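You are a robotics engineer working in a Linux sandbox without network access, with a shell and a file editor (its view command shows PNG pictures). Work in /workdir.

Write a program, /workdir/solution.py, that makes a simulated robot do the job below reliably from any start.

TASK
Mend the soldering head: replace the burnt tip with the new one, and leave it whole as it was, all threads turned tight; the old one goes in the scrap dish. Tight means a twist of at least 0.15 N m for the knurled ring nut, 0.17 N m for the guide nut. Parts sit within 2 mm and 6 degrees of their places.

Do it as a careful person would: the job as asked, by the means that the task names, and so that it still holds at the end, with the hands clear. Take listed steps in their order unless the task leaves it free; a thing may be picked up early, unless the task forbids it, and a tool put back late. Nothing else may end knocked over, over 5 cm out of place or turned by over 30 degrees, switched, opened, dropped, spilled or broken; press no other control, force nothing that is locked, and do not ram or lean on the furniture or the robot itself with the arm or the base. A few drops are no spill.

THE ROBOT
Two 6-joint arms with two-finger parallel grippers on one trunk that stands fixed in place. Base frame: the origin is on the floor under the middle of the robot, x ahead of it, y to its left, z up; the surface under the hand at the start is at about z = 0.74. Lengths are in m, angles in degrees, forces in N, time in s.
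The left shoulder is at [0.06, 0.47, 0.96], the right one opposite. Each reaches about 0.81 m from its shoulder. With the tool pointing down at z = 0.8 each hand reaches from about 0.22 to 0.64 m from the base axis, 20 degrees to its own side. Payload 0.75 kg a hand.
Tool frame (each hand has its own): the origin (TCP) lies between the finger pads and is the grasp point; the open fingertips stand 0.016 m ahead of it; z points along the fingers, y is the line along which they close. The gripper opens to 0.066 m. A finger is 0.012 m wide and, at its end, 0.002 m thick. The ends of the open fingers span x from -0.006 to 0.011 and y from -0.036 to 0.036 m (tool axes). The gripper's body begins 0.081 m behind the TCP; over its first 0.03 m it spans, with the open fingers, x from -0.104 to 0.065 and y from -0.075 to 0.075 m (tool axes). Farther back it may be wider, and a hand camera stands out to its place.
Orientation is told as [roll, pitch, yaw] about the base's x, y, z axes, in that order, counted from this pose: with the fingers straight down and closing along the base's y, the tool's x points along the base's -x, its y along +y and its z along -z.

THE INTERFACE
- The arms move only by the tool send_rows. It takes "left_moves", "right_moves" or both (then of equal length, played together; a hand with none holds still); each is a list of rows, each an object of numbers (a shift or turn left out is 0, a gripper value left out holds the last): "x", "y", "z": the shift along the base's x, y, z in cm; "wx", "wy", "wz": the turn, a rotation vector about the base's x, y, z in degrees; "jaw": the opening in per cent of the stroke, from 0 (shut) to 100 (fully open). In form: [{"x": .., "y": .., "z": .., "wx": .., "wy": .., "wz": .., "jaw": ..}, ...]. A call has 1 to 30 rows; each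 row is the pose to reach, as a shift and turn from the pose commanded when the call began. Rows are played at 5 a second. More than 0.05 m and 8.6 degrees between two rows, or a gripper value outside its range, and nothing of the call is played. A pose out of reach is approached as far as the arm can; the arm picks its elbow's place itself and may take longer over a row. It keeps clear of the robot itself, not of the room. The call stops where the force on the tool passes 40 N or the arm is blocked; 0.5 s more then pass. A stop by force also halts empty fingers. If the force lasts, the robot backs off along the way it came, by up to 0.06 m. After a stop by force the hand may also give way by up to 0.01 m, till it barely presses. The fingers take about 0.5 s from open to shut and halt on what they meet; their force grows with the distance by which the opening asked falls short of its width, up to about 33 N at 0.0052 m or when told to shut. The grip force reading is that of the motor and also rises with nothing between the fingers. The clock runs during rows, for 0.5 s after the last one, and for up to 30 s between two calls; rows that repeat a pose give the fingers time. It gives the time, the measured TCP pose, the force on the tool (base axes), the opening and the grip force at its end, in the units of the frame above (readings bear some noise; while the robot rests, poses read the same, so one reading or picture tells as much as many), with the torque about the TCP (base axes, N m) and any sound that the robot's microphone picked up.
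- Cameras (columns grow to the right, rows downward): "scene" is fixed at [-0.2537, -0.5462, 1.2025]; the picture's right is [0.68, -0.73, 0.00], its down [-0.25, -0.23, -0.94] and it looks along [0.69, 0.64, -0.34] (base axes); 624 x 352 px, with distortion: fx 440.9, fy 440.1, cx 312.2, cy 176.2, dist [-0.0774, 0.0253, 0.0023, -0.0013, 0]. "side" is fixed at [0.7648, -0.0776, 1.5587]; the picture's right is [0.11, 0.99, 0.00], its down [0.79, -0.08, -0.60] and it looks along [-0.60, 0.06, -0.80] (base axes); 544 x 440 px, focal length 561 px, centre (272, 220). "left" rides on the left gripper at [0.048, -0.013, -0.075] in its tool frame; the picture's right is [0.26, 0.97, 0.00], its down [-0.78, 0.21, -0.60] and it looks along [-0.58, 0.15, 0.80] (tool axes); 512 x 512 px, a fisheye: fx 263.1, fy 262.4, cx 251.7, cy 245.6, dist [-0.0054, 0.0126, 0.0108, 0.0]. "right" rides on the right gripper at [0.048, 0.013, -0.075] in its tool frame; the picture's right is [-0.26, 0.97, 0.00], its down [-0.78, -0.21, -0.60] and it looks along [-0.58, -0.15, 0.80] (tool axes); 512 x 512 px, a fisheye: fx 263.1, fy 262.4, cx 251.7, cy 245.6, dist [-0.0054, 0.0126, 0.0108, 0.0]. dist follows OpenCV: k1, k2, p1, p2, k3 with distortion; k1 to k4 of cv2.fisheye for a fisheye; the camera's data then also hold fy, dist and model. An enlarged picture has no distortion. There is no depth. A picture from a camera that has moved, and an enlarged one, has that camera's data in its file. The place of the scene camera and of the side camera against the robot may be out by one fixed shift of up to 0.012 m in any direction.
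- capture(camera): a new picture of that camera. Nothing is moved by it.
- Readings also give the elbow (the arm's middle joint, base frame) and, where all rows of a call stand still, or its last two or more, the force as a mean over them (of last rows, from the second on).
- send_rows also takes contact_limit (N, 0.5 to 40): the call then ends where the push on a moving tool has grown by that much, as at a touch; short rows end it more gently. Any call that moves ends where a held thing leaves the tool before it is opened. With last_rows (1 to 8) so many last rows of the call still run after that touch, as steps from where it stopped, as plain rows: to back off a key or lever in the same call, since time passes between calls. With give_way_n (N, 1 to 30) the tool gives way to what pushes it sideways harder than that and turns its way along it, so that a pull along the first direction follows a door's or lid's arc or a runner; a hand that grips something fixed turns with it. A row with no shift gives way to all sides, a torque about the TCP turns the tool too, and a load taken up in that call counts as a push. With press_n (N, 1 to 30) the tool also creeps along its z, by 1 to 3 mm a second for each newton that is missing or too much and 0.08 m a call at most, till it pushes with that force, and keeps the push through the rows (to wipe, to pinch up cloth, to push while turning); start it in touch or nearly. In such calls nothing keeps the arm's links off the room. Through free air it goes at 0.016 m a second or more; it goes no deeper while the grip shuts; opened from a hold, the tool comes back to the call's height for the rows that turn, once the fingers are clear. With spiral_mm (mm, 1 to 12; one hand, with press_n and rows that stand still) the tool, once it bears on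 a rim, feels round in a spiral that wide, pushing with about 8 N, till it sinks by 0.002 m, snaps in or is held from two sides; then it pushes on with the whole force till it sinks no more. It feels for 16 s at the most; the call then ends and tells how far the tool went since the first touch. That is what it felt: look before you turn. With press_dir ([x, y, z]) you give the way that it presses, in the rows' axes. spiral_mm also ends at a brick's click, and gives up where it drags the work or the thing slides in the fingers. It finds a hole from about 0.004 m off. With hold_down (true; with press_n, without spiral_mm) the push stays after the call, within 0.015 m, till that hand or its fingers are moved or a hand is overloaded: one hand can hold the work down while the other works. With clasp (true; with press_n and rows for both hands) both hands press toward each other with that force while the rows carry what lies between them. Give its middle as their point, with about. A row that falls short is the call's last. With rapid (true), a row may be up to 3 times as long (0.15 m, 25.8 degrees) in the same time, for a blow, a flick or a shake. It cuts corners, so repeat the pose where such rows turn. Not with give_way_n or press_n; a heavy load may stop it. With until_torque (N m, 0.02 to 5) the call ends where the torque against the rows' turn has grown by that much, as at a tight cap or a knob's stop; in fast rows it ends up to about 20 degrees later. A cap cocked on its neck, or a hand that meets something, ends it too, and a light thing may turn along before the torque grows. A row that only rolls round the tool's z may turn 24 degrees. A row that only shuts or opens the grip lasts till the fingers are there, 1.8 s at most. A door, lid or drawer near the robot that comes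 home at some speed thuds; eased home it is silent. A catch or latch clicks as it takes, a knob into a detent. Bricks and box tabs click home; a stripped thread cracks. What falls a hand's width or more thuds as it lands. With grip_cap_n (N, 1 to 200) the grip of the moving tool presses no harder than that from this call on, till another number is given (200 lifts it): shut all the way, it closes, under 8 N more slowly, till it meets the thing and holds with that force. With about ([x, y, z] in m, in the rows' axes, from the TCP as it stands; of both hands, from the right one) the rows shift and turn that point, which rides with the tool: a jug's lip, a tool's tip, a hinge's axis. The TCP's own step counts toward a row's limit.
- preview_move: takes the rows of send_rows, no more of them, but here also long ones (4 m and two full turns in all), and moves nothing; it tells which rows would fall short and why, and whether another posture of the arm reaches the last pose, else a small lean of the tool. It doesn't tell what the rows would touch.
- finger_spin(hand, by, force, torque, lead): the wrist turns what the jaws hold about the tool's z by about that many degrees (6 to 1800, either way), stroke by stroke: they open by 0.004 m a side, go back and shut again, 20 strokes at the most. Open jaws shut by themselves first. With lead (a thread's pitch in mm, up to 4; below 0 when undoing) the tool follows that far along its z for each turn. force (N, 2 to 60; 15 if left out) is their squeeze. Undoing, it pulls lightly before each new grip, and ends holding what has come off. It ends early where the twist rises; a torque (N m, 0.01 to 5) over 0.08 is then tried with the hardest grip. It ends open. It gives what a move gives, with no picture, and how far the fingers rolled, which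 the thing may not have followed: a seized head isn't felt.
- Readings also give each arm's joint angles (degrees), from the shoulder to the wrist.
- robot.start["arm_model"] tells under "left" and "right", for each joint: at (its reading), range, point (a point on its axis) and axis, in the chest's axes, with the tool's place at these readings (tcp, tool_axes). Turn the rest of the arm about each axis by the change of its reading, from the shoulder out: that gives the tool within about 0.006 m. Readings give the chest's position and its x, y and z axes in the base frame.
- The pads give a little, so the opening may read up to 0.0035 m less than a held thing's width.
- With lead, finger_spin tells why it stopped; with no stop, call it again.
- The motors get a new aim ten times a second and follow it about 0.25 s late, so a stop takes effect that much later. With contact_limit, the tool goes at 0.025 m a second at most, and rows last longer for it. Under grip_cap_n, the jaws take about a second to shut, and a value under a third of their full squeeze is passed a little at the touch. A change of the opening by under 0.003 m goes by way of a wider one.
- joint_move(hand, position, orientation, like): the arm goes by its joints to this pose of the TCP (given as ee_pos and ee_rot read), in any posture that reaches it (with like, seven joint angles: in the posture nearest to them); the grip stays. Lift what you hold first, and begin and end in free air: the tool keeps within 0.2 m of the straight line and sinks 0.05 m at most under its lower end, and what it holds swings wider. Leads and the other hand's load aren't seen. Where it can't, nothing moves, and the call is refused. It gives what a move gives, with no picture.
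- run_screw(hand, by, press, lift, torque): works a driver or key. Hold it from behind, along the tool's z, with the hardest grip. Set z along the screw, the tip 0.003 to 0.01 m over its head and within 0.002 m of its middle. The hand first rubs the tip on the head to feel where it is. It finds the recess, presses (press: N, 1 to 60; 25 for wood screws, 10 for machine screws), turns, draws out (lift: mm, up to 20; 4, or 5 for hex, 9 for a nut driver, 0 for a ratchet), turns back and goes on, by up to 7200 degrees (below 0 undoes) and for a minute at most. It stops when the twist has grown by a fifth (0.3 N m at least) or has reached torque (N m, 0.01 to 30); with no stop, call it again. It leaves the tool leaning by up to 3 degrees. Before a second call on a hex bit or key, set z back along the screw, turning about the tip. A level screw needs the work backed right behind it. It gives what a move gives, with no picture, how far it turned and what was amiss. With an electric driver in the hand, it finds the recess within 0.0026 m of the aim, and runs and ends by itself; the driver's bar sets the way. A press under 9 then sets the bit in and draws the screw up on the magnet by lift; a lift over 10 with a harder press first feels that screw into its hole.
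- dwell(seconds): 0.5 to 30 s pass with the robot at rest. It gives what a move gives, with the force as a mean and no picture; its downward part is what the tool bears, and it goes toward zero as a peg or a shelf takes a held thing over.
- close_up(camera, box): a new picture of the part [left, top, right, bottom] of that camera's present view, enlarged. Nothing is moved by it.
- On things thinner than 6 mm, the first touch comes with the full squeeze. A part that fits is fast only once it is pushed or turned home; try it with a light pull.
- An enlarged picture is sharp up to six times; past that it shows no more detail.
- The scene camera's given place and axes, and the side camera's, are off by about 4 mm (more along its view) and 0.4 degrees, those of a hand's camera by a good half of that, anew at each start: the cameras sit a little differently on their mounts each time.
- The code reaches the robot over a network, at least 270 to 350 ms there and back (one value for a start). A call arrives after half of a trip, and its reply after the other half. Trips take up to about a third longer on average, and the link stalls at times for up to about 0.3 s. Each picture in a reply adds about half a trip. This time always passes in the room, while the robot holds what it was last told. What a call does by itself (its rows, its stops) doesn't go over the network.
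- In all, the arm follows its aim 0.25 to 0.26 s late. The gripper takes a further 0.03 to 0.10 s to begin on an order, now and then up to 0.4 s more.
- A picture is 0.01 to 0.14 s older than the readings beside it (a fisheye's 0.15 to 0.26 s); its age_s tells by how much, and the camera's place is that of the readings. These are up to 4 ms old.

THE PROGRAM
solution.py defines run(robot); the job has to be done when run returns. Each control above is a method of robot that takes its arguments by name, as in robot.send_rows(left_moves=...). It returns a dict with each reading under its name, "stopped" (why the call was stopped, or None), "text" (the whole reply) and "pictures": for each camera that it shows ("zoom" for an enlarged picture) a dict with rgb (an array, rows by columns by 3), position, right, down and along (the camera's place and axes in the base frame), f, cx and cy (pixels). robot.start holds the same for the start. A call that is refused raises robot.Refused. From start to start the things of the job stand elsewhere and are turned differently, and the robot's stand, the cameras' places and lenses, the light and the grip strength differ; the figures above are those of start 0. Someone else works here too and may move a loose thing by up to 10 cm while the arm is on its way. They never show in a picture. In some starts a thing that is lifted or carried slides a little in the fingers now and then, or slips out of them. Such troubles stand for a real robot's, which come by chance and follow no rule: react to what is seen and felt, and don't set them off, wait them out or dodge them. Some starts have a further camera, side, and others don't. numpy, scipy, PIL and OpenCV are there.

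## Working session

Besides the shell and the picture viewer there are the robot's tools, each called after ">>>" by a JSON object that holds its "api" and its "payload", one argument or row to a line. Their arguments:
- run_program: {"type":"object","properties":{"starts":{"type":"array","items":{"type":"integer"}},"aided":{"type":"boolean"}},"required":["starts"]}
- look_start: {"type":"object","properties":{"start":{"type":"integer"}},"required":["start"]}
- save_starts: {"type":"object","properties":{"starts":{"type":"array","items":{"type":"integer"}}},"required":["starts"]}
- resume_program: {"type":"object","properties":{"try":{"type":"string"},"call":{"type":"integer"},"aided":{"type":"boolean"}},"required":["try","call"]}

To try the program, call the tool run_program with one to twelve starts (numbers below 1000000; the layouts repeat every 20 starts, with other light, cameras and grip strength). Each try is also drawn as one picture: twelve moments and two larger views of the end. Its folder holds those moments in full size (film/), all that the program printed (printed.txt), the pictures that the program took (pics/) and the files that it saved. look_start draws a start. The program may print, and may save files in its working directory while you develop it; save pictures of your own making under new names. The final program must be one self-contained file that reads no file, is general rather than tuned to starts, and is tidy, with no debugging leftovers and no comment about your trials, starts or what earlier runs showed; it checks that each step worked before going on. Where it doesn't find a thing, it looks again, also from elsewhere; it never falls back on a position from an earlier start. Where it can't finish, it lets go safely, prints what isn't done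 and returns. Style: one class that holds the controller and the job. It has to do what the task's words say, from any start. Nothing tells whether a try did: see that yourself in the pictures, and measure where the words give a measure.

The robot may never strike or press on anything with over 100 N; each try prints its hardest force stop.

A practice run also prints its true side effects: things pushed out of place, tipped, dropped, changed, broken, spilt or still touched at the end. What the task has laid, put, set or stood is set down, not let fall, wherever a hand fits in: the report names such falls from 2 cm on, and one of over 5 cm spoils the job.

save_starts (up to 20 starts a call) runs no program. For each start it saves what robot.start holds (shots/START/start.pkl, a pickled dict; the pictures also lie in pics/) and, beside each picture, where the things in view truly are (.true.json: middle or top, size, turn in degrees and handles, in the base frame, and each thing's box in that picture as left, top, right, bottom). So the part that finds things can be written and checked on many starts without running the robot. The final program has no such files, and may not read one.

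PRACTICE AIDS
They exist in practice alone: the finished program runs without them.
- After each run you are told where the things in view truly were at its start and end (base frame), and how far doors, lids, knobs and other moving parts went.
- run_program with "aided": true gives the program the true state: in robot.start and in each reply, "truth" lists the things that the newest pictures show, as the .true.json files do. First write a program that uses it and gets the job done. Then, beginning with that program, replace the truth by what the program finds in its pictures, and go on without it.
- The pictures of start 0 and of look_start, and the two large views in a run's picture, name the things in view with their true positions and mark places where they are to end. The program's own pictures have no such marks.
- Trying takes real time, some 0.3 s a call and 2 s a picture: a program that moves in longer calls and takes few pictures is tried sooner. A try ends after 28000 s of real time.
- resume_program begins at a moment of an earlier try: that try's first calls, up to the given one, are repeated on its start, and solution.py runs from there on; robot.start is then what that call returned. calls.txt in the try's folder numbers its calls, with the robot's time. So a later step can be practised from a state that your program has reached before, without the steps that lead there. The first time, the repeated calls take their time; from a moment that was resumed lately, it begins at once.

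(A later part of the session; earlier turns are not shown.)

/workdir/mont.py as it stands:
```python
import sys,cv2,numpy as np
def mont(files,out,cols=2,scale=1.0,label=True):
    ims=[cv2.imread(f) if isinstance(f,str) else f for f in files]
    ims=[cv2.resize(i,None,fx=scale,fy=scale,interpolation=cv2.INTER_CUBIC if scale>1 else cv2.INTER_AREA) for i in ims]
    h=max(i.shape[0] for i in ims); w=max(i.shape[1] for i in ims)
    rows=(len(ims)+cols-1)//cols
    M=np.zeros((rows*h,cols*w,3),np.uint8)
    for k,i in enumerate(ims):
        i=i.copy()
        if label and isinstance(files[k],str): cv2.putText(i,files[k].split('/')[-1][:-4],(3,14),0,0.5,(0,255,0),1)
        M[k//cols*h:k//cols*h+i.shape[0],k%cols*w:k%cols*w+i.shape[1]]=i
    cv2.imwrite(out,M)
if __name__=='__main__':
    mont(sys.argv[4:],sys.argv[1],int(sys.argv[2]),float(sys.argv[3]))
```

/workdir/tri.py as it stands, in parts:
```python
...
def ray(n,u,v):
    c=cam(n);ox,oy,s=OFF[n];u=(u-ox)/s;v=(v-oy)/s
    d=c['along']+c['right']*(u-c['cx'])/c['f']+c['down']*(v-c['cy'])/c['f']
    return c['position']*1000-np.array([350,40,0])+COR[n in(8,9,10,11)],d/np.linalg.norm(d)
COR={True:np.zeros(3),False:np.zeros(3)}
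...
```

View /workdir/v/a.png

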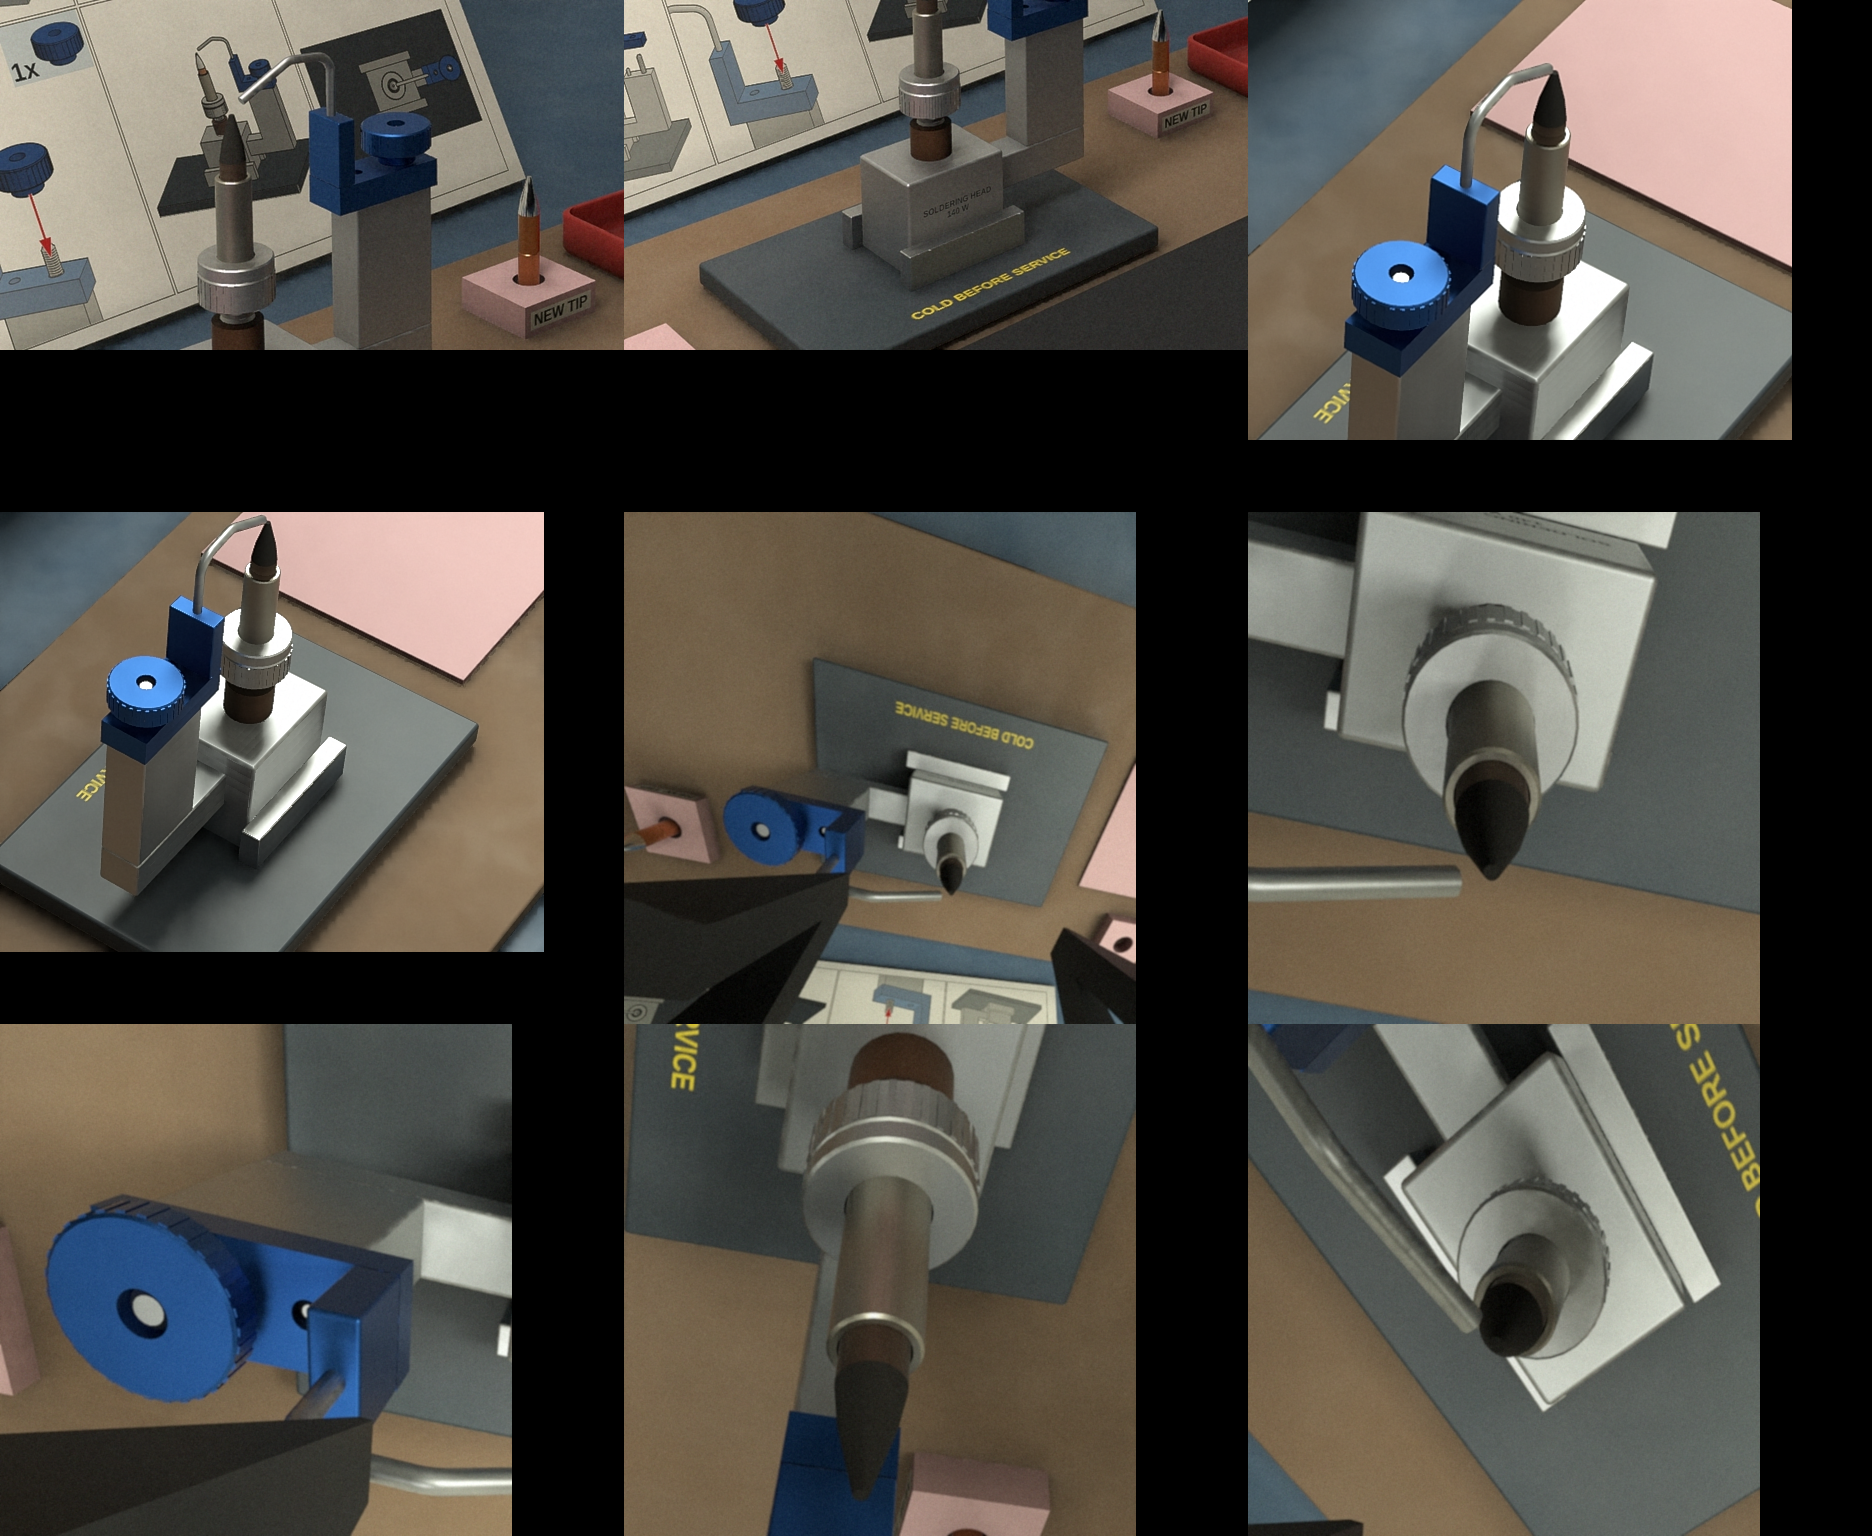

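```bash
mkdir -p /workdir/src; cd /workdir; cat > src/geom.py <<'EOF'
import math
from types import SimpleNamespace as Record

import cv2
import numpy as np
from scipy.spatial.transform import Rotation

# Lengths are in mm, angles in degrees unless named otherwise; a pose is a 4 x 4 matrix.
EX, EY, EZ = np.eye(3)


# ---------------------------------------------------------------- poses

def unit(v):
    return v / np.maximum(np.linalg.norm(v, axis=-1, keepdims=True), 1e-12)


def pose(place=(0, 0, 0), turn=(0, 0, 0)):
    """Pose from a position and a rotation vector (or matrix)."""
    m = np.eye(4)
    turn = np.array(turn, float)
    m[:3, :3] = turn if turn.ndim == 2 else cv2.Rodrigues(np.radians(turn))[0]
    m[:3, 3] = place
    return m


def inverse(m):
    return pose(-m[:3, :3].T @ m[:3, 3], m[:3, :3].T)


def apply(m, points):
    return np.asarray(points, float) @ m[:3, :3].T + m[:3, 3]


def turn_of(m):
    return Rotation.from_matrix(m[:3, :3]).as_rotvec(degrees=True)


def about(point, turn, shift=(0, 0, 0)):
    """Turn about a point, then shift."""
    m = pose(turn=turn)
    m[:3, 3] = np.add(point, shift) - m[:3, :3] @ np.asarray(point, float)
    return m


def difference(a, b):
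    """Shift and turn that lead from pose a to pose b."""
    return np.r_[b[:3, 3] - a[:3, 3], turn_of(b @ inverse(a))]


def swing(a, b):
    """Shortest turn that takes direction a to direction b."""
    axis = np.cross(unit(a), unit(b))
    return unit(axis) * math.degrees(math.atan2(np.linalg.norm(axis), unit(a) @ unit(b)))


def lean_of(m):
    """Angle between the z axis of a pose and the vertical line."""
    return math.degrees(math.acos(min(1.0, abs(m[2, 2]))))


def wrap(angle):
    return (angle + 180.0) % 360.0 - 180.0


# ---------------------------------------------------------------- solids and their outlines

def box(x, y, z, bevel=0.0):
    return Record(kind="box", frame=np.eye(4), low=np.array([x[0], y[0], z[0]], float),
                  high=np.array([x[1], y[1], z[1]], float), bevel=bevel)


def lathe(profile, rims=(), at=(0, 0, 0), axis=EZ):
    """Turned solid: profile and rims are (radius, height) pairs; rims are its visible circles."""
    return Record(kind="lathe", frame=pose(at, swing(EZ, np.array(axis, float))),
                  profile=np.array(profile, float).reshape(-1, 2), rims=rims)


def rod(a, b, radius):
    span = np.subtract(b, a)
    return lathe([(radius, 0), (radius, np.linalg.norm(span))], at=a, axis=span)


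def box_lines(solid, eye):
    """Edges of a box that face the eye; of a rounded box only its contour."""
    facing = np.array([eye < solid.low, eye > solid.high])
    ends = np.array([solid.low + solid.bevel, solid.high - solid.bevel])
    lines = []
    for k in range(3):
        i, j = (k + 1) % 3, (k + 2) % 3
        for a in (0, 1):
            for b in (0, 1):
                faces = int(facing[a, i]) + int(facing[b, j])
                if faces == 0 or (faces == 2 and solid.bevel):
                    continue
                line = ends.copy()
                line[:, i], line[:, j] = ends[a, i], ends[b, j]
                if solid.bevel:
                    out = np.zeros(3)
                    out[i], out[j] = eye[j] - line[0, j], line[0, i] - eye[i]
                    sign = np.sign(out[i] * (a - 0.5) + out[j] * (b - 0.5))
                    line += unit(out) * sign * solid.bevel
                lines.append(line)
    return lines


def lathe_lines(solid, eye):
    """Contour lines and rim circles of a turned solid."""
    lines = []
    reach, bearing = math.hypot(eye[0], eye[1]), math.atan2(eye[1], eye[0])
    for (r0, z0), (r1, z1) in zip(solid.profile, solid.profile[1:]):
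        if z1 - z0 < 0.7:
            continue
        cosine = (r0 + (r1 - r0) * (eye[2] - z0) / (z1 - z0)) / max(reach, 1e-6)
        if abs(cosine) < 1:
            for side in (-1, 1):
                angle = bearing + side * math.acos(cosine)
                c, s = math.cos(angle), math.sin(angle)
                lines.append([[r0 * c, r0 * s, z0], [r1 * c, r1 * s, z1]])
    for radius, z in solid.rims:
        angle = np.linspace(0, 2 * np.pi, 49 if radius > 4 else 25)
        radius = radius * 3 / (2 + math.cos(angle[1] / 2))
        ring = np.c_[radius * np.cos(angle), radius * np.sin(angle), np.full(len(angle), z)]
        lines.extend(np.stack([ring[:-1], ring[1:]], axis=1))
    return lines


def lines_of(solids, eye):
    """Line pieces (n x 2 x 3) that the solids show to the eye, and the solid of each."""
    lines, owner = [], []
    for index, solid in enumerate(solids):
        seen_from = apply(inverse(solid.frame), eye)
        own = (box_lines if solid.kind == "box" else lathe_lines)(solid, seen_from)
        if own:
            lines.append(apply(solid.frame, own))
            owner += [index] * len(own)
    return np.concatenate(lines), np.array(owner)


def hidden(points, eye, solids, inset=0.12):
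    """Which points have a solid between themselves and the eye."""
    blocked = np.zeros(len(points), bool)
    for solid in solids:
        back = inverse(solid.frame)
        start = apply(back, points)
        ray = apply(back, eye) - start
        ray[np.abs(ray) < 1e-9] = 1e-9
        if solid.kind == "box":
            inner = inset + 0.45 * solid.bevel
            t0, t1 = (solid.low + inner - start) / ray, (solid.high - inner - start) / ray
            enter, leave = np.minimum(t0, t1).max(1), np.maximum(t0, t1).min(1)
            blocked |= np.maximum(enter, 0) < np.minimum(leave, 1)
            continue
        for (r0, z0), (r1, z1) in zip(solid.profile, solid.profile[1:]):
            if z1 - z0 <= 2 * inset:
                continue
            t0, t1 = (z0 + inset - start[:, 2]) / ray[:, 2], (z1 - inset - start[:, 2]) / ray[:, 2]
            enter, leave = np.maximum(np.minimum(t0, t1), 0), np.minimum(np.maximum(t0, t1), 1)
            slope = (r1 - r0) / (z1 - z0)
            radius, growth = r0 - inset + slope * (start[:, 2] - z0), slope * ray[:, 2]
            a = (ray[:, :2] ** 2).sum(1) - growth ** 2
            b = (ray[:, :2] * start[:, :2]).sum(1) - radius * growth
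            c = (start[:, :2] ** 2).sum(1) - radius ** 2
            nearest = np.clip(-b / np.where(np.abs(a) < 1e-9, 1e-9, a), enter, leave)
            for t in (enter, nearest, leave):
                blocked |= (enter < leave) & (a * t * t + 2 * b * t + c < 0)
    return blocked
EOF
cat > src/vision.py <<'EOF'


# ---------------------------------------------------------------- pictures

def view_of(picture):
    """A picture with its lens; points are given to it in the camera's own axes."""
    rgb = np.asarray(picture["rgb"], np.float32)
    axes = np.array([picture["right"], picture["down"], picture["along"]], float).T
    told = pose(np.array(picture["position"]) * 1000, Rotation.from_matrix(axes).as_matrix())
    return Record(rgb=rgb, smooth=cv2.GaussianBlur(rgb, (0, 0), 0.7), told=told, mask=None,
                  size=np.array(rgb.shape[1::-1]), model=picture.get("model"), dist=picture.get("dist"),
                  focal=np.array([picture["f"], picture.get("fy", picture["f"])]),
                  centre=np.array([picture["cx"], picture["cy"]]) - PIXEL_MIDDLE)


PIXEL_MIDDLE = 0.5


def project(view, points):
    """Pixels of points in camera axes; what lies behind the lens goes far outside."""
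    points = np.asarray(points, float)
    flat, depth = points[..., :2], points[..., 2:]
    k = view.dist
    if view.model == "fisheye":
        radius = np.maximum(np.linalg.norm(flat, axis=-1, keepdims=True), 1e-9)
        angle = np.arctan2(radius, depth)
        a2 = angle * angle
        plane = flat / radius * angle * (1 + a2 * (k[0] + a2 * (k[1] + a2 * (k[2] + a2 * k[3]))))
    else:
        plane = flat / np.maximum(depth, 1e-3)
        if view.model == "radial":
            u, v = plane[..., :1], plane[..., 1:]
            r2 = np.minimum(u * u + v * v, 1.5)
            plane = plane * (1 + r2 * (k[0] + r2 * (k[1] + r2 * k[4]))) + np.concatenate(
                [2 * k[2] * u * v + k[3] * (r2 + 2 * u * u), k[2] * (r2 + 2 * v * v) + 2 * k[3] * u * v], -1)
    return np.clip(plane * view.focal + view.centre, -1e4, 1e4)


def in_picture(view, pixels, margin=3):
    """Which pixels lie in the usable part of a picture."""
    good = ((pixels > margin) & (pixels < view.size - 1 - margin)).all(-1)
    if view.model == "fisheye":
        good &= np.linalg.norm(pixels - view.centre, axis=-1) < 1.02 * view.focal[0]
    if view.mask is not None:
        at = np.clip(pixels, 0, view.size - 1).astype(int)
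        good &= view.mask[at[..., 1], at[..., 0]] == 0
    return good


def outline(view, place, solids, others=(), spacing=4.0):
    """Visible edge points of solids whose frame has the pose `place` in camera axes.

    `others` are (pose, solids) pairs of things that may stand in front of them.
    """
    eye = inverse(place)[:3, 3]
    lines, owner = lines_of(solids, eye)
    span = lines[:, 1] - lines[:, 0]
    near = unit(lines - eye)
    seen = np.linalg.norm(near[:, 1] - near[:, 0], axis=1) * view.focal[0] / spacing
    marks = np.r_[0, np.cumsum(np.minimum(seen, 300))]
    steps = np.arange(0.5, marks[-1])
    line = np.searchsorted(marks, steps) - 1
    share = (steps - marks[line]) / (marks[line + 1] - marks[line])
    points = lines[line, 0] + span[line] * share[:, None]
    pixels = project(view, apply(place, points))
    keep = np.flatnonzero(in_picture(view, pixels))
    keep = keep[~hidden(points[keep], eye, solids)]
    for other_place, other in others:
        into = inverse(other_place)
        keep = keep[~hidden(apply(into @ place, points[keep]), into[:3, 3], other)]
    points, pixels, line = points[keep], pixels[keep], line[keep]
    along = unit(project(view, apply(place, points + 0.1 * unit(span[line]))) - pixels)
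    return Record(points=points, pixels=pixels, normals=along[:, ::-1] * [1, -1],
                  owner=owner[line], line=line, share=share[keep])


def find_edges(view, edge, reach, count=4):
    """For each outline point, the offsets and strengths of the best picture edges across it."""
    offsets = np.arange(-reach - 1.0, reach + 1.01, 0.5)
    across = edge.pixels[:, None] + offsets[None, :, None] * edge.normals[:, None]
    along = (edge.normals[:, ::-1] * [1, -1])[:, None]
    colours = sum(cv2.remap(view.smooth, (across + side * along).astype(np.float32), None, cv2.INTER_CUBIC,
                            borderMode=cv2.BORDER_REPLICATE) for side in (-1.3, 0, 1.3)) / 3
    slope = np.linalg.norm(colours[:, 2:] - colours[:, :-2], axis=2) / math.sqrt(3)
    before, middle, after = slope[:, :-2], slope[:, 1:-1], slope[:, 2:]
    peaks = np.where((middle >= before) & (middle > after) & in_picture(view, across[:, 2:-2], 1), middle, 0)
    fine = offsets[2:-2] + 0.25 * (after - before) / np.maximum(2 * middle - before - after, 1e-3)
    best = np.argsort(-peaks, axis=1)[:, :count]
    return np.take_along_axis(fine, best, 1), np.take_along_axis(peaks, best, 1)


def match(misses, strengths, blur):
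    """Expected miss and trust of each outline point, given the picture edges near it."""
    vote = np.minimum(np.maximum(strengths - 1.5, 0), 14) * np.exp(-0.5 * (misses / blur) ** 2)
    total = vote.sum(1)
    return (vote * misses).sum(1) / np.maximum(total, 1e-9), total / (total + 3.0)


def fit_pose(sights, place, solids, spread, blurs=(4, 2.5, 1.5, 1.0, 0.7), pivot=(0, 0, 0), prior=None):
    """Pose at which the solids' outline lies on the edges of the pictures.

    `sights` are (view, camera pose, others) in the frame of `place`. `spread` holds how far
    the shifts and the turns about `pivot`, in the solids' own axes, may be off from `prior`.
    """
    prior = place if prior is None else prior
    stiffness = np.diag(1 / np.square(np.array(spread, float)))
    nudges = [about(pivot, step[3:], step[:3]) for step in np.eye(6) * 0.01]
    information, agreed, total = stiffness, 0, 0
    for blur in blurs:
        tracks = []
        for view, camera, others in sights:
            back = inverse(camera)
            edge = outline(view, back @ place, solids, [(back @ p, s) for p, s in others], max(4.0, 1.5 * blur))
            if len(edge.points):
                tracks.append((view, back, edge, *find_edges(view, edge, math.ceil(2.5 * blur))))
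        if not tracks:
            return Record(place=place, agreement=0.0, points=0, sigma=np.array(spread, float))
        for _ in range(4):
            off = inverse(prior) @ place
            information = stiffness.copy()
            pull = -stiffness @ np.r_[apply(off, pivot) - pivot, turn_of(off)]
            agreed = total = 0
            for view, back, edge, offsets, strengths in tracks:
                moved = [((project(view, apply(back @ place @ nudge, edge.points)) - edge.pixels)
                          * edge.normals).sum(1) for nudge in [np.eye(4)] + nudges]
                slopes = (np.array(moved[1:]) - moved[0]).T / 0.01
                miss, trust = match(offsets - moved[0][:, None], strengths, blur)
                weighted = slopes.T * trust / (4 * blur ** 2)
                information += weighted @ slopes
                pull += weighted @ miss
                agreed += (trust * (np.abs(miss) < 1.2 * blur)).sum()
                total += len(miss)
            step = np.linalg.solve(information, pull)
            place = place @ about(pivot, step[3:], step[:3])
    return Record(place=place, agreement=agreed / total, points=total,
                  sigma=np.sqrt(np.diag(np.linalg.inv(information))))


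def edge_maps(view, blur):
    """For eight directions, how much edge of that direction lies near each pixel."""
    dx = cv2.Sobel(view.smooth, cv2.CV_32F, 1, 0) / 8
    dy = cv2.Sobel(view.smooth, cv2.CV_32F, 0, 1) / 8
    xx, yy, xy = (dx * dx).mean(2), (dy * dy).mean(2), (dx * dy).mean(2)
    strength = np.clip((np.sqrt(xx + yy) - 2.0) / 5.0, 0, 1)
    doubled = np.arctan2(2 * xy, xx - yy)
    maps = []
    for k in range(8):
        fit = np.cos(doubled - k * np.pi / 4)
        maps.append(cv2.GaussianBlur(strength * (np.maximum(fit, 0) ** 3 - 0.21), (0, 0), blur))
    return np.array(maps)


def edge_scores(view, maps, places, points, tangents):
    """How well edge points agree with the picture for each of many poses in camera axes."""
    scores = []
    for chunk in np.array_split(places, 1 + len(places) * len(points) // 200000):
        turns = chunk[:, :3, :3].transpose(0, 2, 1)
        spots = points @ turns + chunk[:, None, :3, 3]
        pixels = project(view, spots)
        along = project(view, spots + tangents @ turns) - pixels
        direction = np.rint(np.arctan2(-along[..., 0], along[..., 1]) * 8 / np.pi).astype(int) % 8
        at = np.rint(np.clip(pixels, 0, view.size - 1)).astype(int)
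        scores.append((maps[direction, at[..., 1], at[..., 0]] * in_picture(view, pixels)).sum(1))
    return np.concatenate(scores)
EOF
cat > kitmodel.py <<'EOF'
exec(open('/workdir/src/geom.py').read()+open('/workdir/src/vision.py').read())
PAR=dict(bz0=740,bz1=748,bbev=1.0,sz=756,sbev=1.5,sx=55,sy=85,hx=20,hy=25,hz=803,hbev=1.2,rx0=21,rx1=27,ry=28,rz=770,
 cr=8,cz=817,ax=8,az0=781,az1=796,px=8,py0=-80,py1=-46,pz=848,
 padx0=-89,padx1=31,pady0=110,pady1=220,padz=749.5,hox=70,hoy=165,hoh=20,hoz=762,hor=8,ntx=50,nty=-180,nth=20,ntz=760,ntr=7,
 gx=9,gy0=-82,gy1=-38,gz1=858,gy2=-45,gz2=882,gpin=-52,gpr=2.2,wy=-41.5,wr=1.5,wz1=898,wy2=-38,wz2=904,wy3=-24,wz3=906,wy4=-3.3,wz4=896,
 gnr=12,gnz0=864,gnz1=872,gnh=3,gnb=6,
 rnr=12.5,rnz0=825,rnz1=841,rnr2=12,rnh=6,rnz2=835,slr=5.5,slz=870,slh=4.8,tr=4.5,tz1=875,tz2=882,tr2=3.3,tr3=0.7)
def kit(p):
    p=Record(**p)
    S={}
    S['board']=box((-110,110),(-280,240),(p.bz0,p.bz1),p.bbev)
    S['base']=box((-p.sx,p.sx),(-p.sy,p.sy),(748,p.sz),p.sbev)
    S['body']=box((-p.hx,p.hx),(-p.hy,p.hy),(p.sz-3,p.hz),p.hbev)
    S['rail0']=box((p.rx0,p.rx1),(-p.ry,p.ry),(p.sz,p.rz))
    S['rail1']=box((-p.rx1,-p.rx0),(-p.ry,p.ry),(p.sz,p.rz))
    S['collar']=lathe([(p.cr,p.hz),(p.cr,p.cz)],[(p.cr,p.hz)])
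    S['arm']=box((-p.ax,p.ax),(p.py0,-p.hy),(p.az0,p.az1))
    S['post']=box((-p.px,p.px),(p.py0,p.py1),(p.az1-1,p.pz))
    S['pad']=box((p.padx0,p.padx1),(p.pady0,p.pady1),(748,p.padz))
    S['holder']=box((p.hox-p.hoh,p.hox+p.hoh),(p.hoy-p.hoh,p.hoy+p.hoh),(748,p.hoz))
    S['hole']=lathe([],[(p.hor,p.hoz)],(p.hox,p.hoy,0))
    S['nt']=box((p.ntx-p.nth,p.ntx+p.nth),(p.nty-p.nth,p.nty+p.nth),(748,p.ntz))
    S['nthole']=lathe([],[(p.ntr,p.ntz)],(p.ntx,p.nty,0))
    S['gfoot']=box((-p.gx,p.gx),(p.gy0,p.gy1),(p.pz,p.gz1))
    S['gup']=box((-p.gx,p.gx),(p.gy2,p.gy1),(p.gz1-1,p.gz2))
    S['gpin']=lathe([],[(p.gpr,p.gz1)],(0,p.gpin,0))
    W=[(0,p.wy,p.gz2),(0,p.wy,p.wz1),(0,p.wy2,p.wz2),(0,p.wy3,p.wz3),(0,p.wy4,p.wz4)]
    for i in range(4):S[f'w{i}']=rod(W[i],W[i+1],p.wr)
    S['gn']=lathe([(p.gnb,p.gz1),(p.gnb,p.gnz0),(p.gnr,p.gnz0),(p.gnr,p.gnz1)],[(p.gnr,p.gnz0),(p.gnr,p.gnz1),(p.gnh,p.gnz1)],(0,-70,0))
    S['rn']=lathe([(p.rnr,p.rnz0),(p.rnr,p.rnz2),(p.rnr2,p.rnz2),(p.rnr2,p.rnz1)],[(p.rnr,p.rnz0),(p.rnr2,p.rnz1),(p.rnh,p.rnz1)])
    S['sl']=lathe([(p.slr,836),(p.slr,p.slz)],[(p.slr,p.slz)])
    S['tip']=lathe([(p.tr,840),(p.tr,p.tz1),(p.tr2,p.tz2),(p.tr3,892)])
    S['new']=lathe([(p.tr,750),(p.tr,p.tz1-84),(p.tr2,p.tz2-84),(p.tr3,808)],at=(p.ntx,p.nty,0))
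    return S
def draw(view,items,scale=2):
    im=cv2.resize(np.clip(view.rgb,0,255).astype(np.uint8)[:,:,::-1],None,fx=scale,fy=scale,interpolation=cv2.INTER_CUBIC)
    for (place,solids,others),col in zip(items,[(0,255,0),(0,0,255),(255,0,255),(0,255,255),(255,255,0)]*3):
        e=outline(view,place,solids,others,3)
        for u in e.pixels: cv2.circle(im,tuple(int(x) for x in np.rint(((u+0.5)*scale-0.5)*16)),10,col,-1,cv2.LINE_AA,4)
    return im
def coarse(view,place,solids,rng=7,others=()):
    e=outline(view,place,solids,others,8)
    lines,_=lines_of(solids,inverse(place)[:3,3]);tan=unit(lines[e.line,1]-lines[e.line,0])
    st=math.degrees(3/view.focal[0])
    g=np.arange(-rng,rng+1e-6,st)
    W=np.array([(a,b,c) for a in g for b in g for c in (np.arange(-6,6.1,2) if view.model=='fisheye' else [0])])
    M=np.tile(np.eye(4),(len(W),1,1));M[:,:3,:3]=Rotation.from_rotvec(W,degrees=True).as_matrix()
    M=M@place
    s=edge_scores(view,edge_maps(view,2.5),M,e.points,tan)
    return M[s.argmax()]
EOF
cat > t1.py <<'EOF'
from kitmodel import *
import pickle,time
from mont import mont
S=pickle.load(open('runs/004_start8/shots.pkl','rb'))
K=pose((350,140,0));sol=list(kit(PAR).values())
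groups=[]
for i,s in enumerate(S):
    if i in(0,5) or not s.get('zoom'): groups.append([])
    groups[-1].append(i)
out=[];ims=[]
for g in groups[:17]:
    V=[view_of(S[i]['pic']) for i in g]
    t=time.time()
    p0=inverse(V[0].told)@K
    p=coarse(V[0],p0,sol,7 if g[0]>9 else 1.5)
    f=fit_pose([(V[0],np.eye(4),())],p,sol,[30]*3+[10]*3,(5,4,3,2,1.5,1),pivot=(0,0,800))
    f=fit_pose([(v,np.eye(4),()) for v in V],f.place,sol,[30]*3+[10]*3,(4,3,2,1.5,1),pivot=(0,0,800))
    print(g,np.round(difference(V[0].told,K@inverse(f.place)),1),round(f.agreement,2),f.points,round(time.time()-t,2))
    out.append((g,f.place));ims.append(draw(V[0],[(f.place,sol,())],1))
pickle.dump(out,open('poses004.pkl','wb'))
mont(ims[:12],'v/a.png',3,1.0)
EOF
python3 t1.py
```

```text
[0, 1, 2, 3, 4] [-1.7  1.5  4.8 -0.2  0.2 -0.2] 0.45 4169 0.43
[5, 6, 7, 8, 9] [ 6.5  2.6  3.9 -0.1 -0.  -0.3] 0.5 5091 0.48
[10, 11, 12, 13] [ 1.6 -0.1  0.   1.9 -1.  -2. ] 0.44 3687 0.65
[14, 15, 16, 17] [ 1.5 -0.  -0.1  1.9 -0.8 -2.6] 0.39 3744 0.73
[18, 19, 20, 21] [ 1.2  0.   0.1  1.8 -1.3 -2.5] 0.3 4016 0.75
[22, 23, 24, 25] [ 0.8 -0.3  1.   1.7 -1.2 -2. ] 0.39 3837 0.68
[26, 27, 28, 29] [ 1.8 -1.2  2.3  1.7 -1.3 -2. ] 0.42 3803 0.65
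[30, 31, 32, 33] [ 3.  -3.9  2.6  2.  -1.2 -2.4] 0.45 3587 0.65
[34, 35, 36, 37] [ 3.6 -3.8  3.1  2.  -0.9 -2.7] 0.4 4086 0.7
[38, 39, 40, 41] [-0.4 -1.  -0.6  1.9 -0.8 -2.4] 0.45 3321 0.64
[42, 43] [ 1.1  0.9  0.   2.1 -0.6 -2.6] 0.49 1102 0.39
[44, 45] [-1.   0.2 -2.1  2.3 -1.3 -3.4] 0.42 1027 0.37
[46, 47] [-8.7  0.5  0.1  1.8 -2.6 -3.4] 0.45 857 0.33
[48, 49, 50] [-1.7 -2.8  1.5  0.6  0.   2.6] 0.56 1258 0.36
[51, 52, 53] [-1.5 -2.8  0.5  0.6  0.   2.4] 0.49 1050 0.31
[54, 55, 56] [ 1.3 -5.3 -0.8  1.1  0.4  2.5] 0.29 2082 0.56
[57, 58, 59] [ 3.5 -3.9  1.2  0.8  0.7  2.6] 0.53 2442 0.55
```

View /workdir/v/a.png

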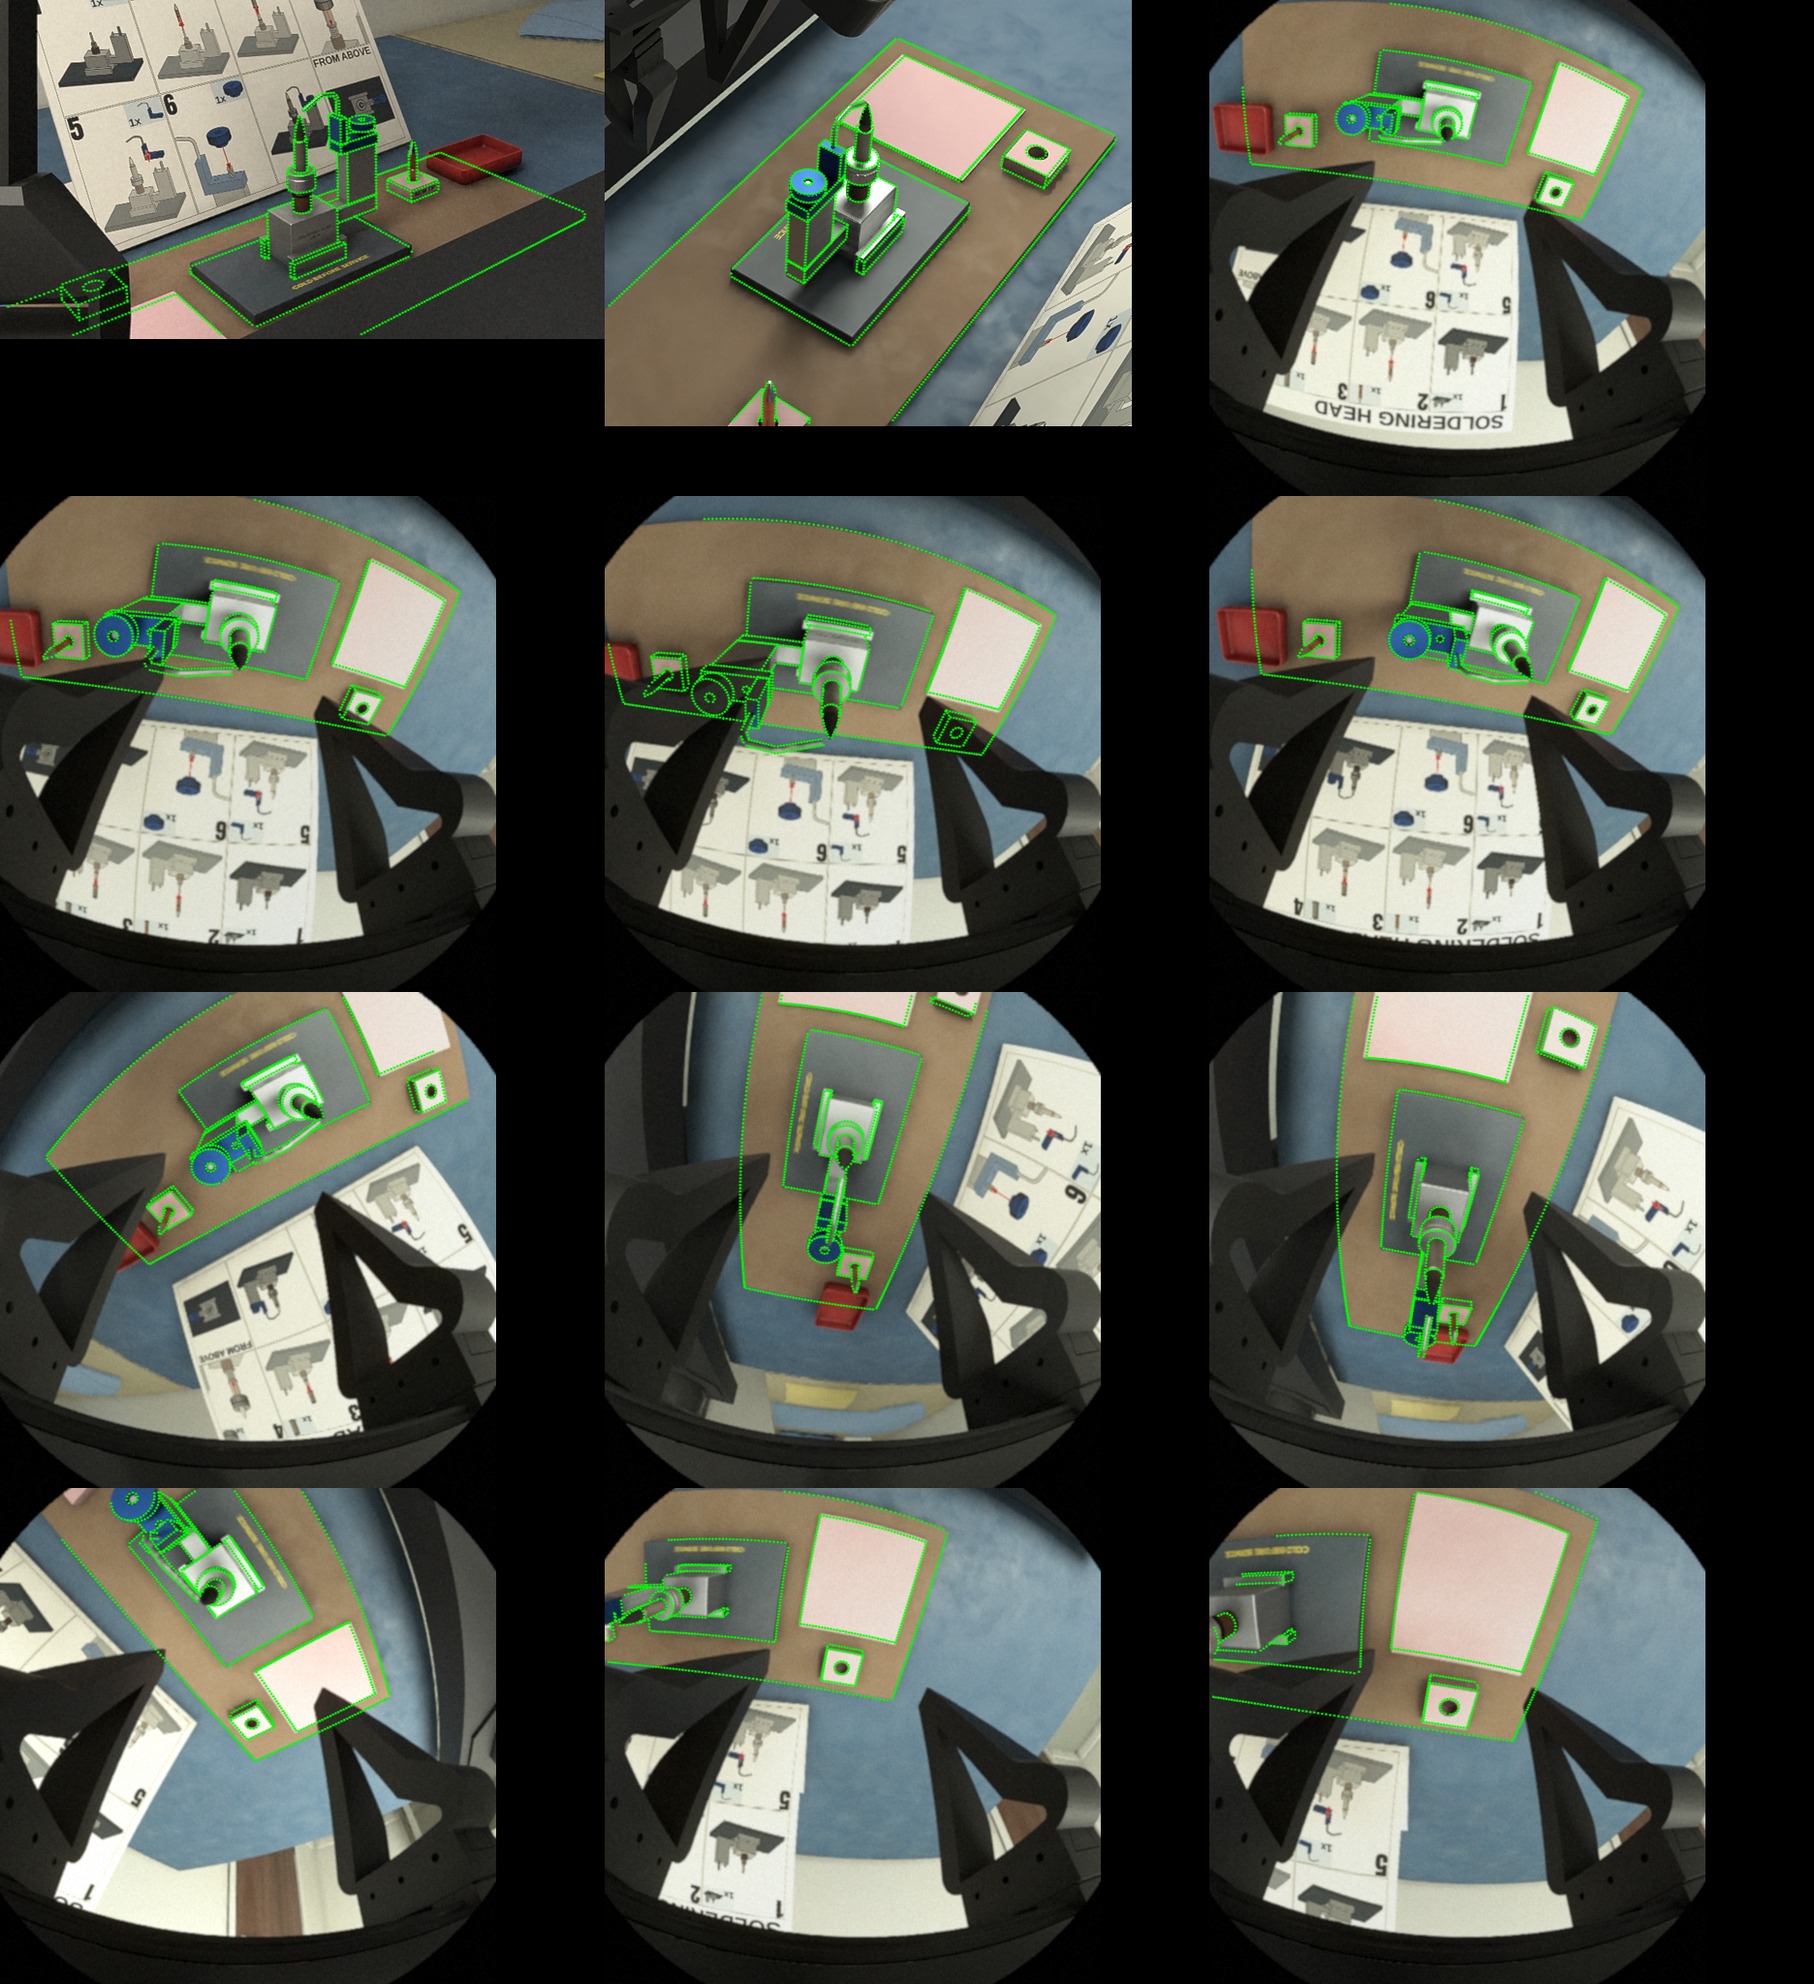

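```bash
cd /workdir; cat > bundle.py <<'EOF'
from kitmodel import *
import scipy.sparse as sp
def bundle(groups,model,par,free,blurs,spread=(30,30,30,10,10,10),pivot=(0,0,800),psig=2.0,centre=False,verbose=True):
    """groups: Record(views, place, [names], [others], [extra]); place in camera axes; model(par,g)->dict"""
    par=dict(par);par0=dict(par);nf=len(free);dc=np.zeros(4)
    nud=[about(pivot,s[3:],s[:3]) for s in np.eye(6)*0.01]
    for g in groups: g.prior=getattr(g,'prior',g.place)
    for blur in blurs:
        N=nf+4+6*len(groups);H=np.zeros((N,N));b=np.zeros(N);ag=tot=0;stat={}
        for gi,g in enumerate(groups):
            M=model(par,g);names=list(M);sol=list(M.values());eye=inverse(g.place)[:3,3]
            L0,own=lines_of(sol,eye);DL=np.zeros((nf,)+L0.shape)
            for k,n in enumerate(free):
                q=dict(par);q[n]+=0.01
                s1=list(model(q,g).values())
                L1,_=lines_of(s1,eye)
                if L1.shape==L0.shape:DL[k]=L1-L0
            for v in g.views:
                e=outline(v,g.place,sol,getattr(g,'others',()),4)
                if not len(e.points):continue
                off,stg=find_edges(v,e,math.ceil(2.5*blur))
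                miss,tr=match(off,stg,blur)
                f=lambda T,P:((project(v,apply(T,P))-e.pixels)*e.normals).sum(1)/0.01
                J=np.zeros((len(miss),nf+4+6))
                for k in range(nf):
                    d=DL[k][e.line,0]*(1-e.share[:,None])+DL[k][e.line,1]*e.share[:,None]
                    if np.abs(d).max()>0:J[:,k]=f(g.place,e.points+d)
                if centre:
                    o=nf+(0 if v.model else 2);J[:,o:o+2]=e.normals
                for k in range(6):J[:,nf+4+k]=f(g.place@nud[k],e.points)
                idx=np.r_[np.arange(nf+4),nf+4+6*gi+np.arange(6)]
                W=J.T*tr
                H[np.ix_(idx,idx)]+=W@J/blur**2;b[idx]+=W@miss/blur**2
                a=tr*(abs(miss)<1.2*blur);ag+=a.sum();tot+=len(miss)
                for o in set(e.owner):
                    s=stat.setdefault(names[o],[0,0]);s[0]+=a[e.owner==o].sum();s[1]+=(e.owner==o).sum()
            i=nf+4+6*gi;off=inverse(g.prior)@g.place;sp_=np.array(getattr(g,'spread',spread),float)
            H[i:i+6,i:i+6]+=np.diag(1/sp_**2);b[i:i+6]-=np.r_[apply(off,pivot)-pivot,turn_of(off)]/sp_**2
        for k,n in enumerate(free):H[k,k]+=1/psig**2;b[k]-=(par[n]-par0[n])/psig**2
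        H[nf:nf+4,nf:nf+4]+=np.eye(4)*10
        x=np.linalg.solve(H,b)*1.4
        for k,n in enumerate(free):par[n]+=x[k]
        dc+=x[nf:nf+4]
        for gi,g in enumerate(groups):
            s=x[nf+4+6*gi:][:6];g.place=g.place@about(pivot,s[3:],s[:3])
            for v in g.views:v.centre=v.centre+(x[nf:nf+2] if v.model else x[nf+2:nf+4])
    sg=np.sqrt(np.diag(np.linalg.inv(H)))
    if verbose:
        print('agree',round(ag/tot,3),'centre',np.round(dc,2))
        print(', '.join(f'{n}={par[n]:.2f}'+('?' if sg[k]>0.1 else '') for k,n in enumerate(free)))
        print({n:round(float(s[0]/s[1]),2) for n,s in stat.items()})
    return par
EOF
cat > t2.py <<'EOF'
from bundle import *
import pickle,json
from mont import mont
S=pickle.load(open('runs/004_start8/shots.pkl','rb'))
G=[Record(views=[view_of(S[i]['pic']) for i in g],place=p) for g,p in pickle.load(open('poses004.pkl','rb'))]
def load(n):
    c=json.load(open(f'runs/002_start0/pics/{n:03d}_zoom.json'));c['rgb']=cv2.imread(f'runs/002_start0/pics/{n:03d}_zoom.png')[:,:,::-1];return view_of(c)
sol=list(kit(PAR).values())
for g in((1,4,5,6,7,13),(8,9,10,11)):
    V=[load(n) for n in g];p=coarse(V[0],inverse(V[0].told)@pose((350,40,0)),sol,1)
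    p=fit_pose([(v,np.eye(4),()) for v in V],p,sol,[30]*3+[10]*3,(6,4,3,2,1.5,1),pivot=(0,0,800)).place
    G.append(Record(views=V,place=p))
fixed='bz0 bz1 sx sy ntx nty gnz1 slz'.split()
free=[k for k in PAR if k not in fixed]
par=bundle(G,lambda p,g:kit(p),PAR,free,(6,6,5,5,4,4,3,3,2,2,2,1.5,1.5,1,1,1,.8,.8,.8,.8),centre=True)
pickle.dump((par,[g.place for g in G]),open('par004.pkl','wb'))
sol=list(kit(par).values())
mont([draw(G[a].views[b],[(G[a].place,sol,())],1.7) for a,b in((0,1),(0,2),(1,1),(1,2))],'v/a.png',2,1.0)
EOF
time python3 t2.py
```

```text
agree 0.568 centre [-0.06  0.07  0.13  0.11]
bbev=1.80, sz=759.96, sbev=1.39, hx=18.45, hy=23.90, hz=802.73, hbev=-2.15?, rx0=19.38, rx1=26.76, ry=29.76, rz=775.89, cr=8.94, cz=817.00?, ax=7.68, az0=778.18, az1=794.31, px=7.74, py0=-79.82, py1=-46.26, pz=848.12, padx0=-90.47, padx1=34.45, pady0=110.34, pady1=220.04, padz=750.70, hox=71.91, hoy=165.03, hoh=20.09, hoz=762.00, hor=7.98, nth=20.03, ntz=762.10, ntr=6.88, gx=8.94, gy0=-81.74, gy1=-37.95, gz1=858.32, gy2=-44.46, gz2=882.18, gpin=-51.23, gpr=1.76, wy=-41.74, wr=1.16, wz1=899.65, wy2=-37.31, wz2=903.94, wy3=-24.18, wz3=905.53, wy4=-3.60?, wz4=895.38?, gnr=12.49, gnz0=863.63, gnh=3.28, gnb=6.94?, rnr=13.16, rnz0=826.13, rnz1=841.66, rnr2=12.57, rnh=6.55, rnz2=835.00?, slr=6.17, slh=4.80?, tr=4.50, tz1=876.02?, tz2=882.30?, tr2=3.56, tr3=0.94
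{'board': 0.59, 'base': 0.53, 'body': 0.58, 'rail0': 0.63, 'rail1': 0.63, 'collar': 0.78, 'arm': 0.45, 'post': 0.46, 'pad': 0.71, 'holder': 0.59, 'hole': 0.73, 'nt': 0.64, 'nthole': 0.79, 'gfoot': 0.55, 'gup': 0.47, 'gpin': 0.42, 'w0': 0.33, 'w1': 0.32, 'w2': 0.48, 'w3': 0.45, 'gn': 0.49, 'rn': 0.64, 'sl': 0.55, 'tip': 0.64, 'new': 0.68}
real	1m20.137s
user	2m10.683s
sys	0m0.691s
```

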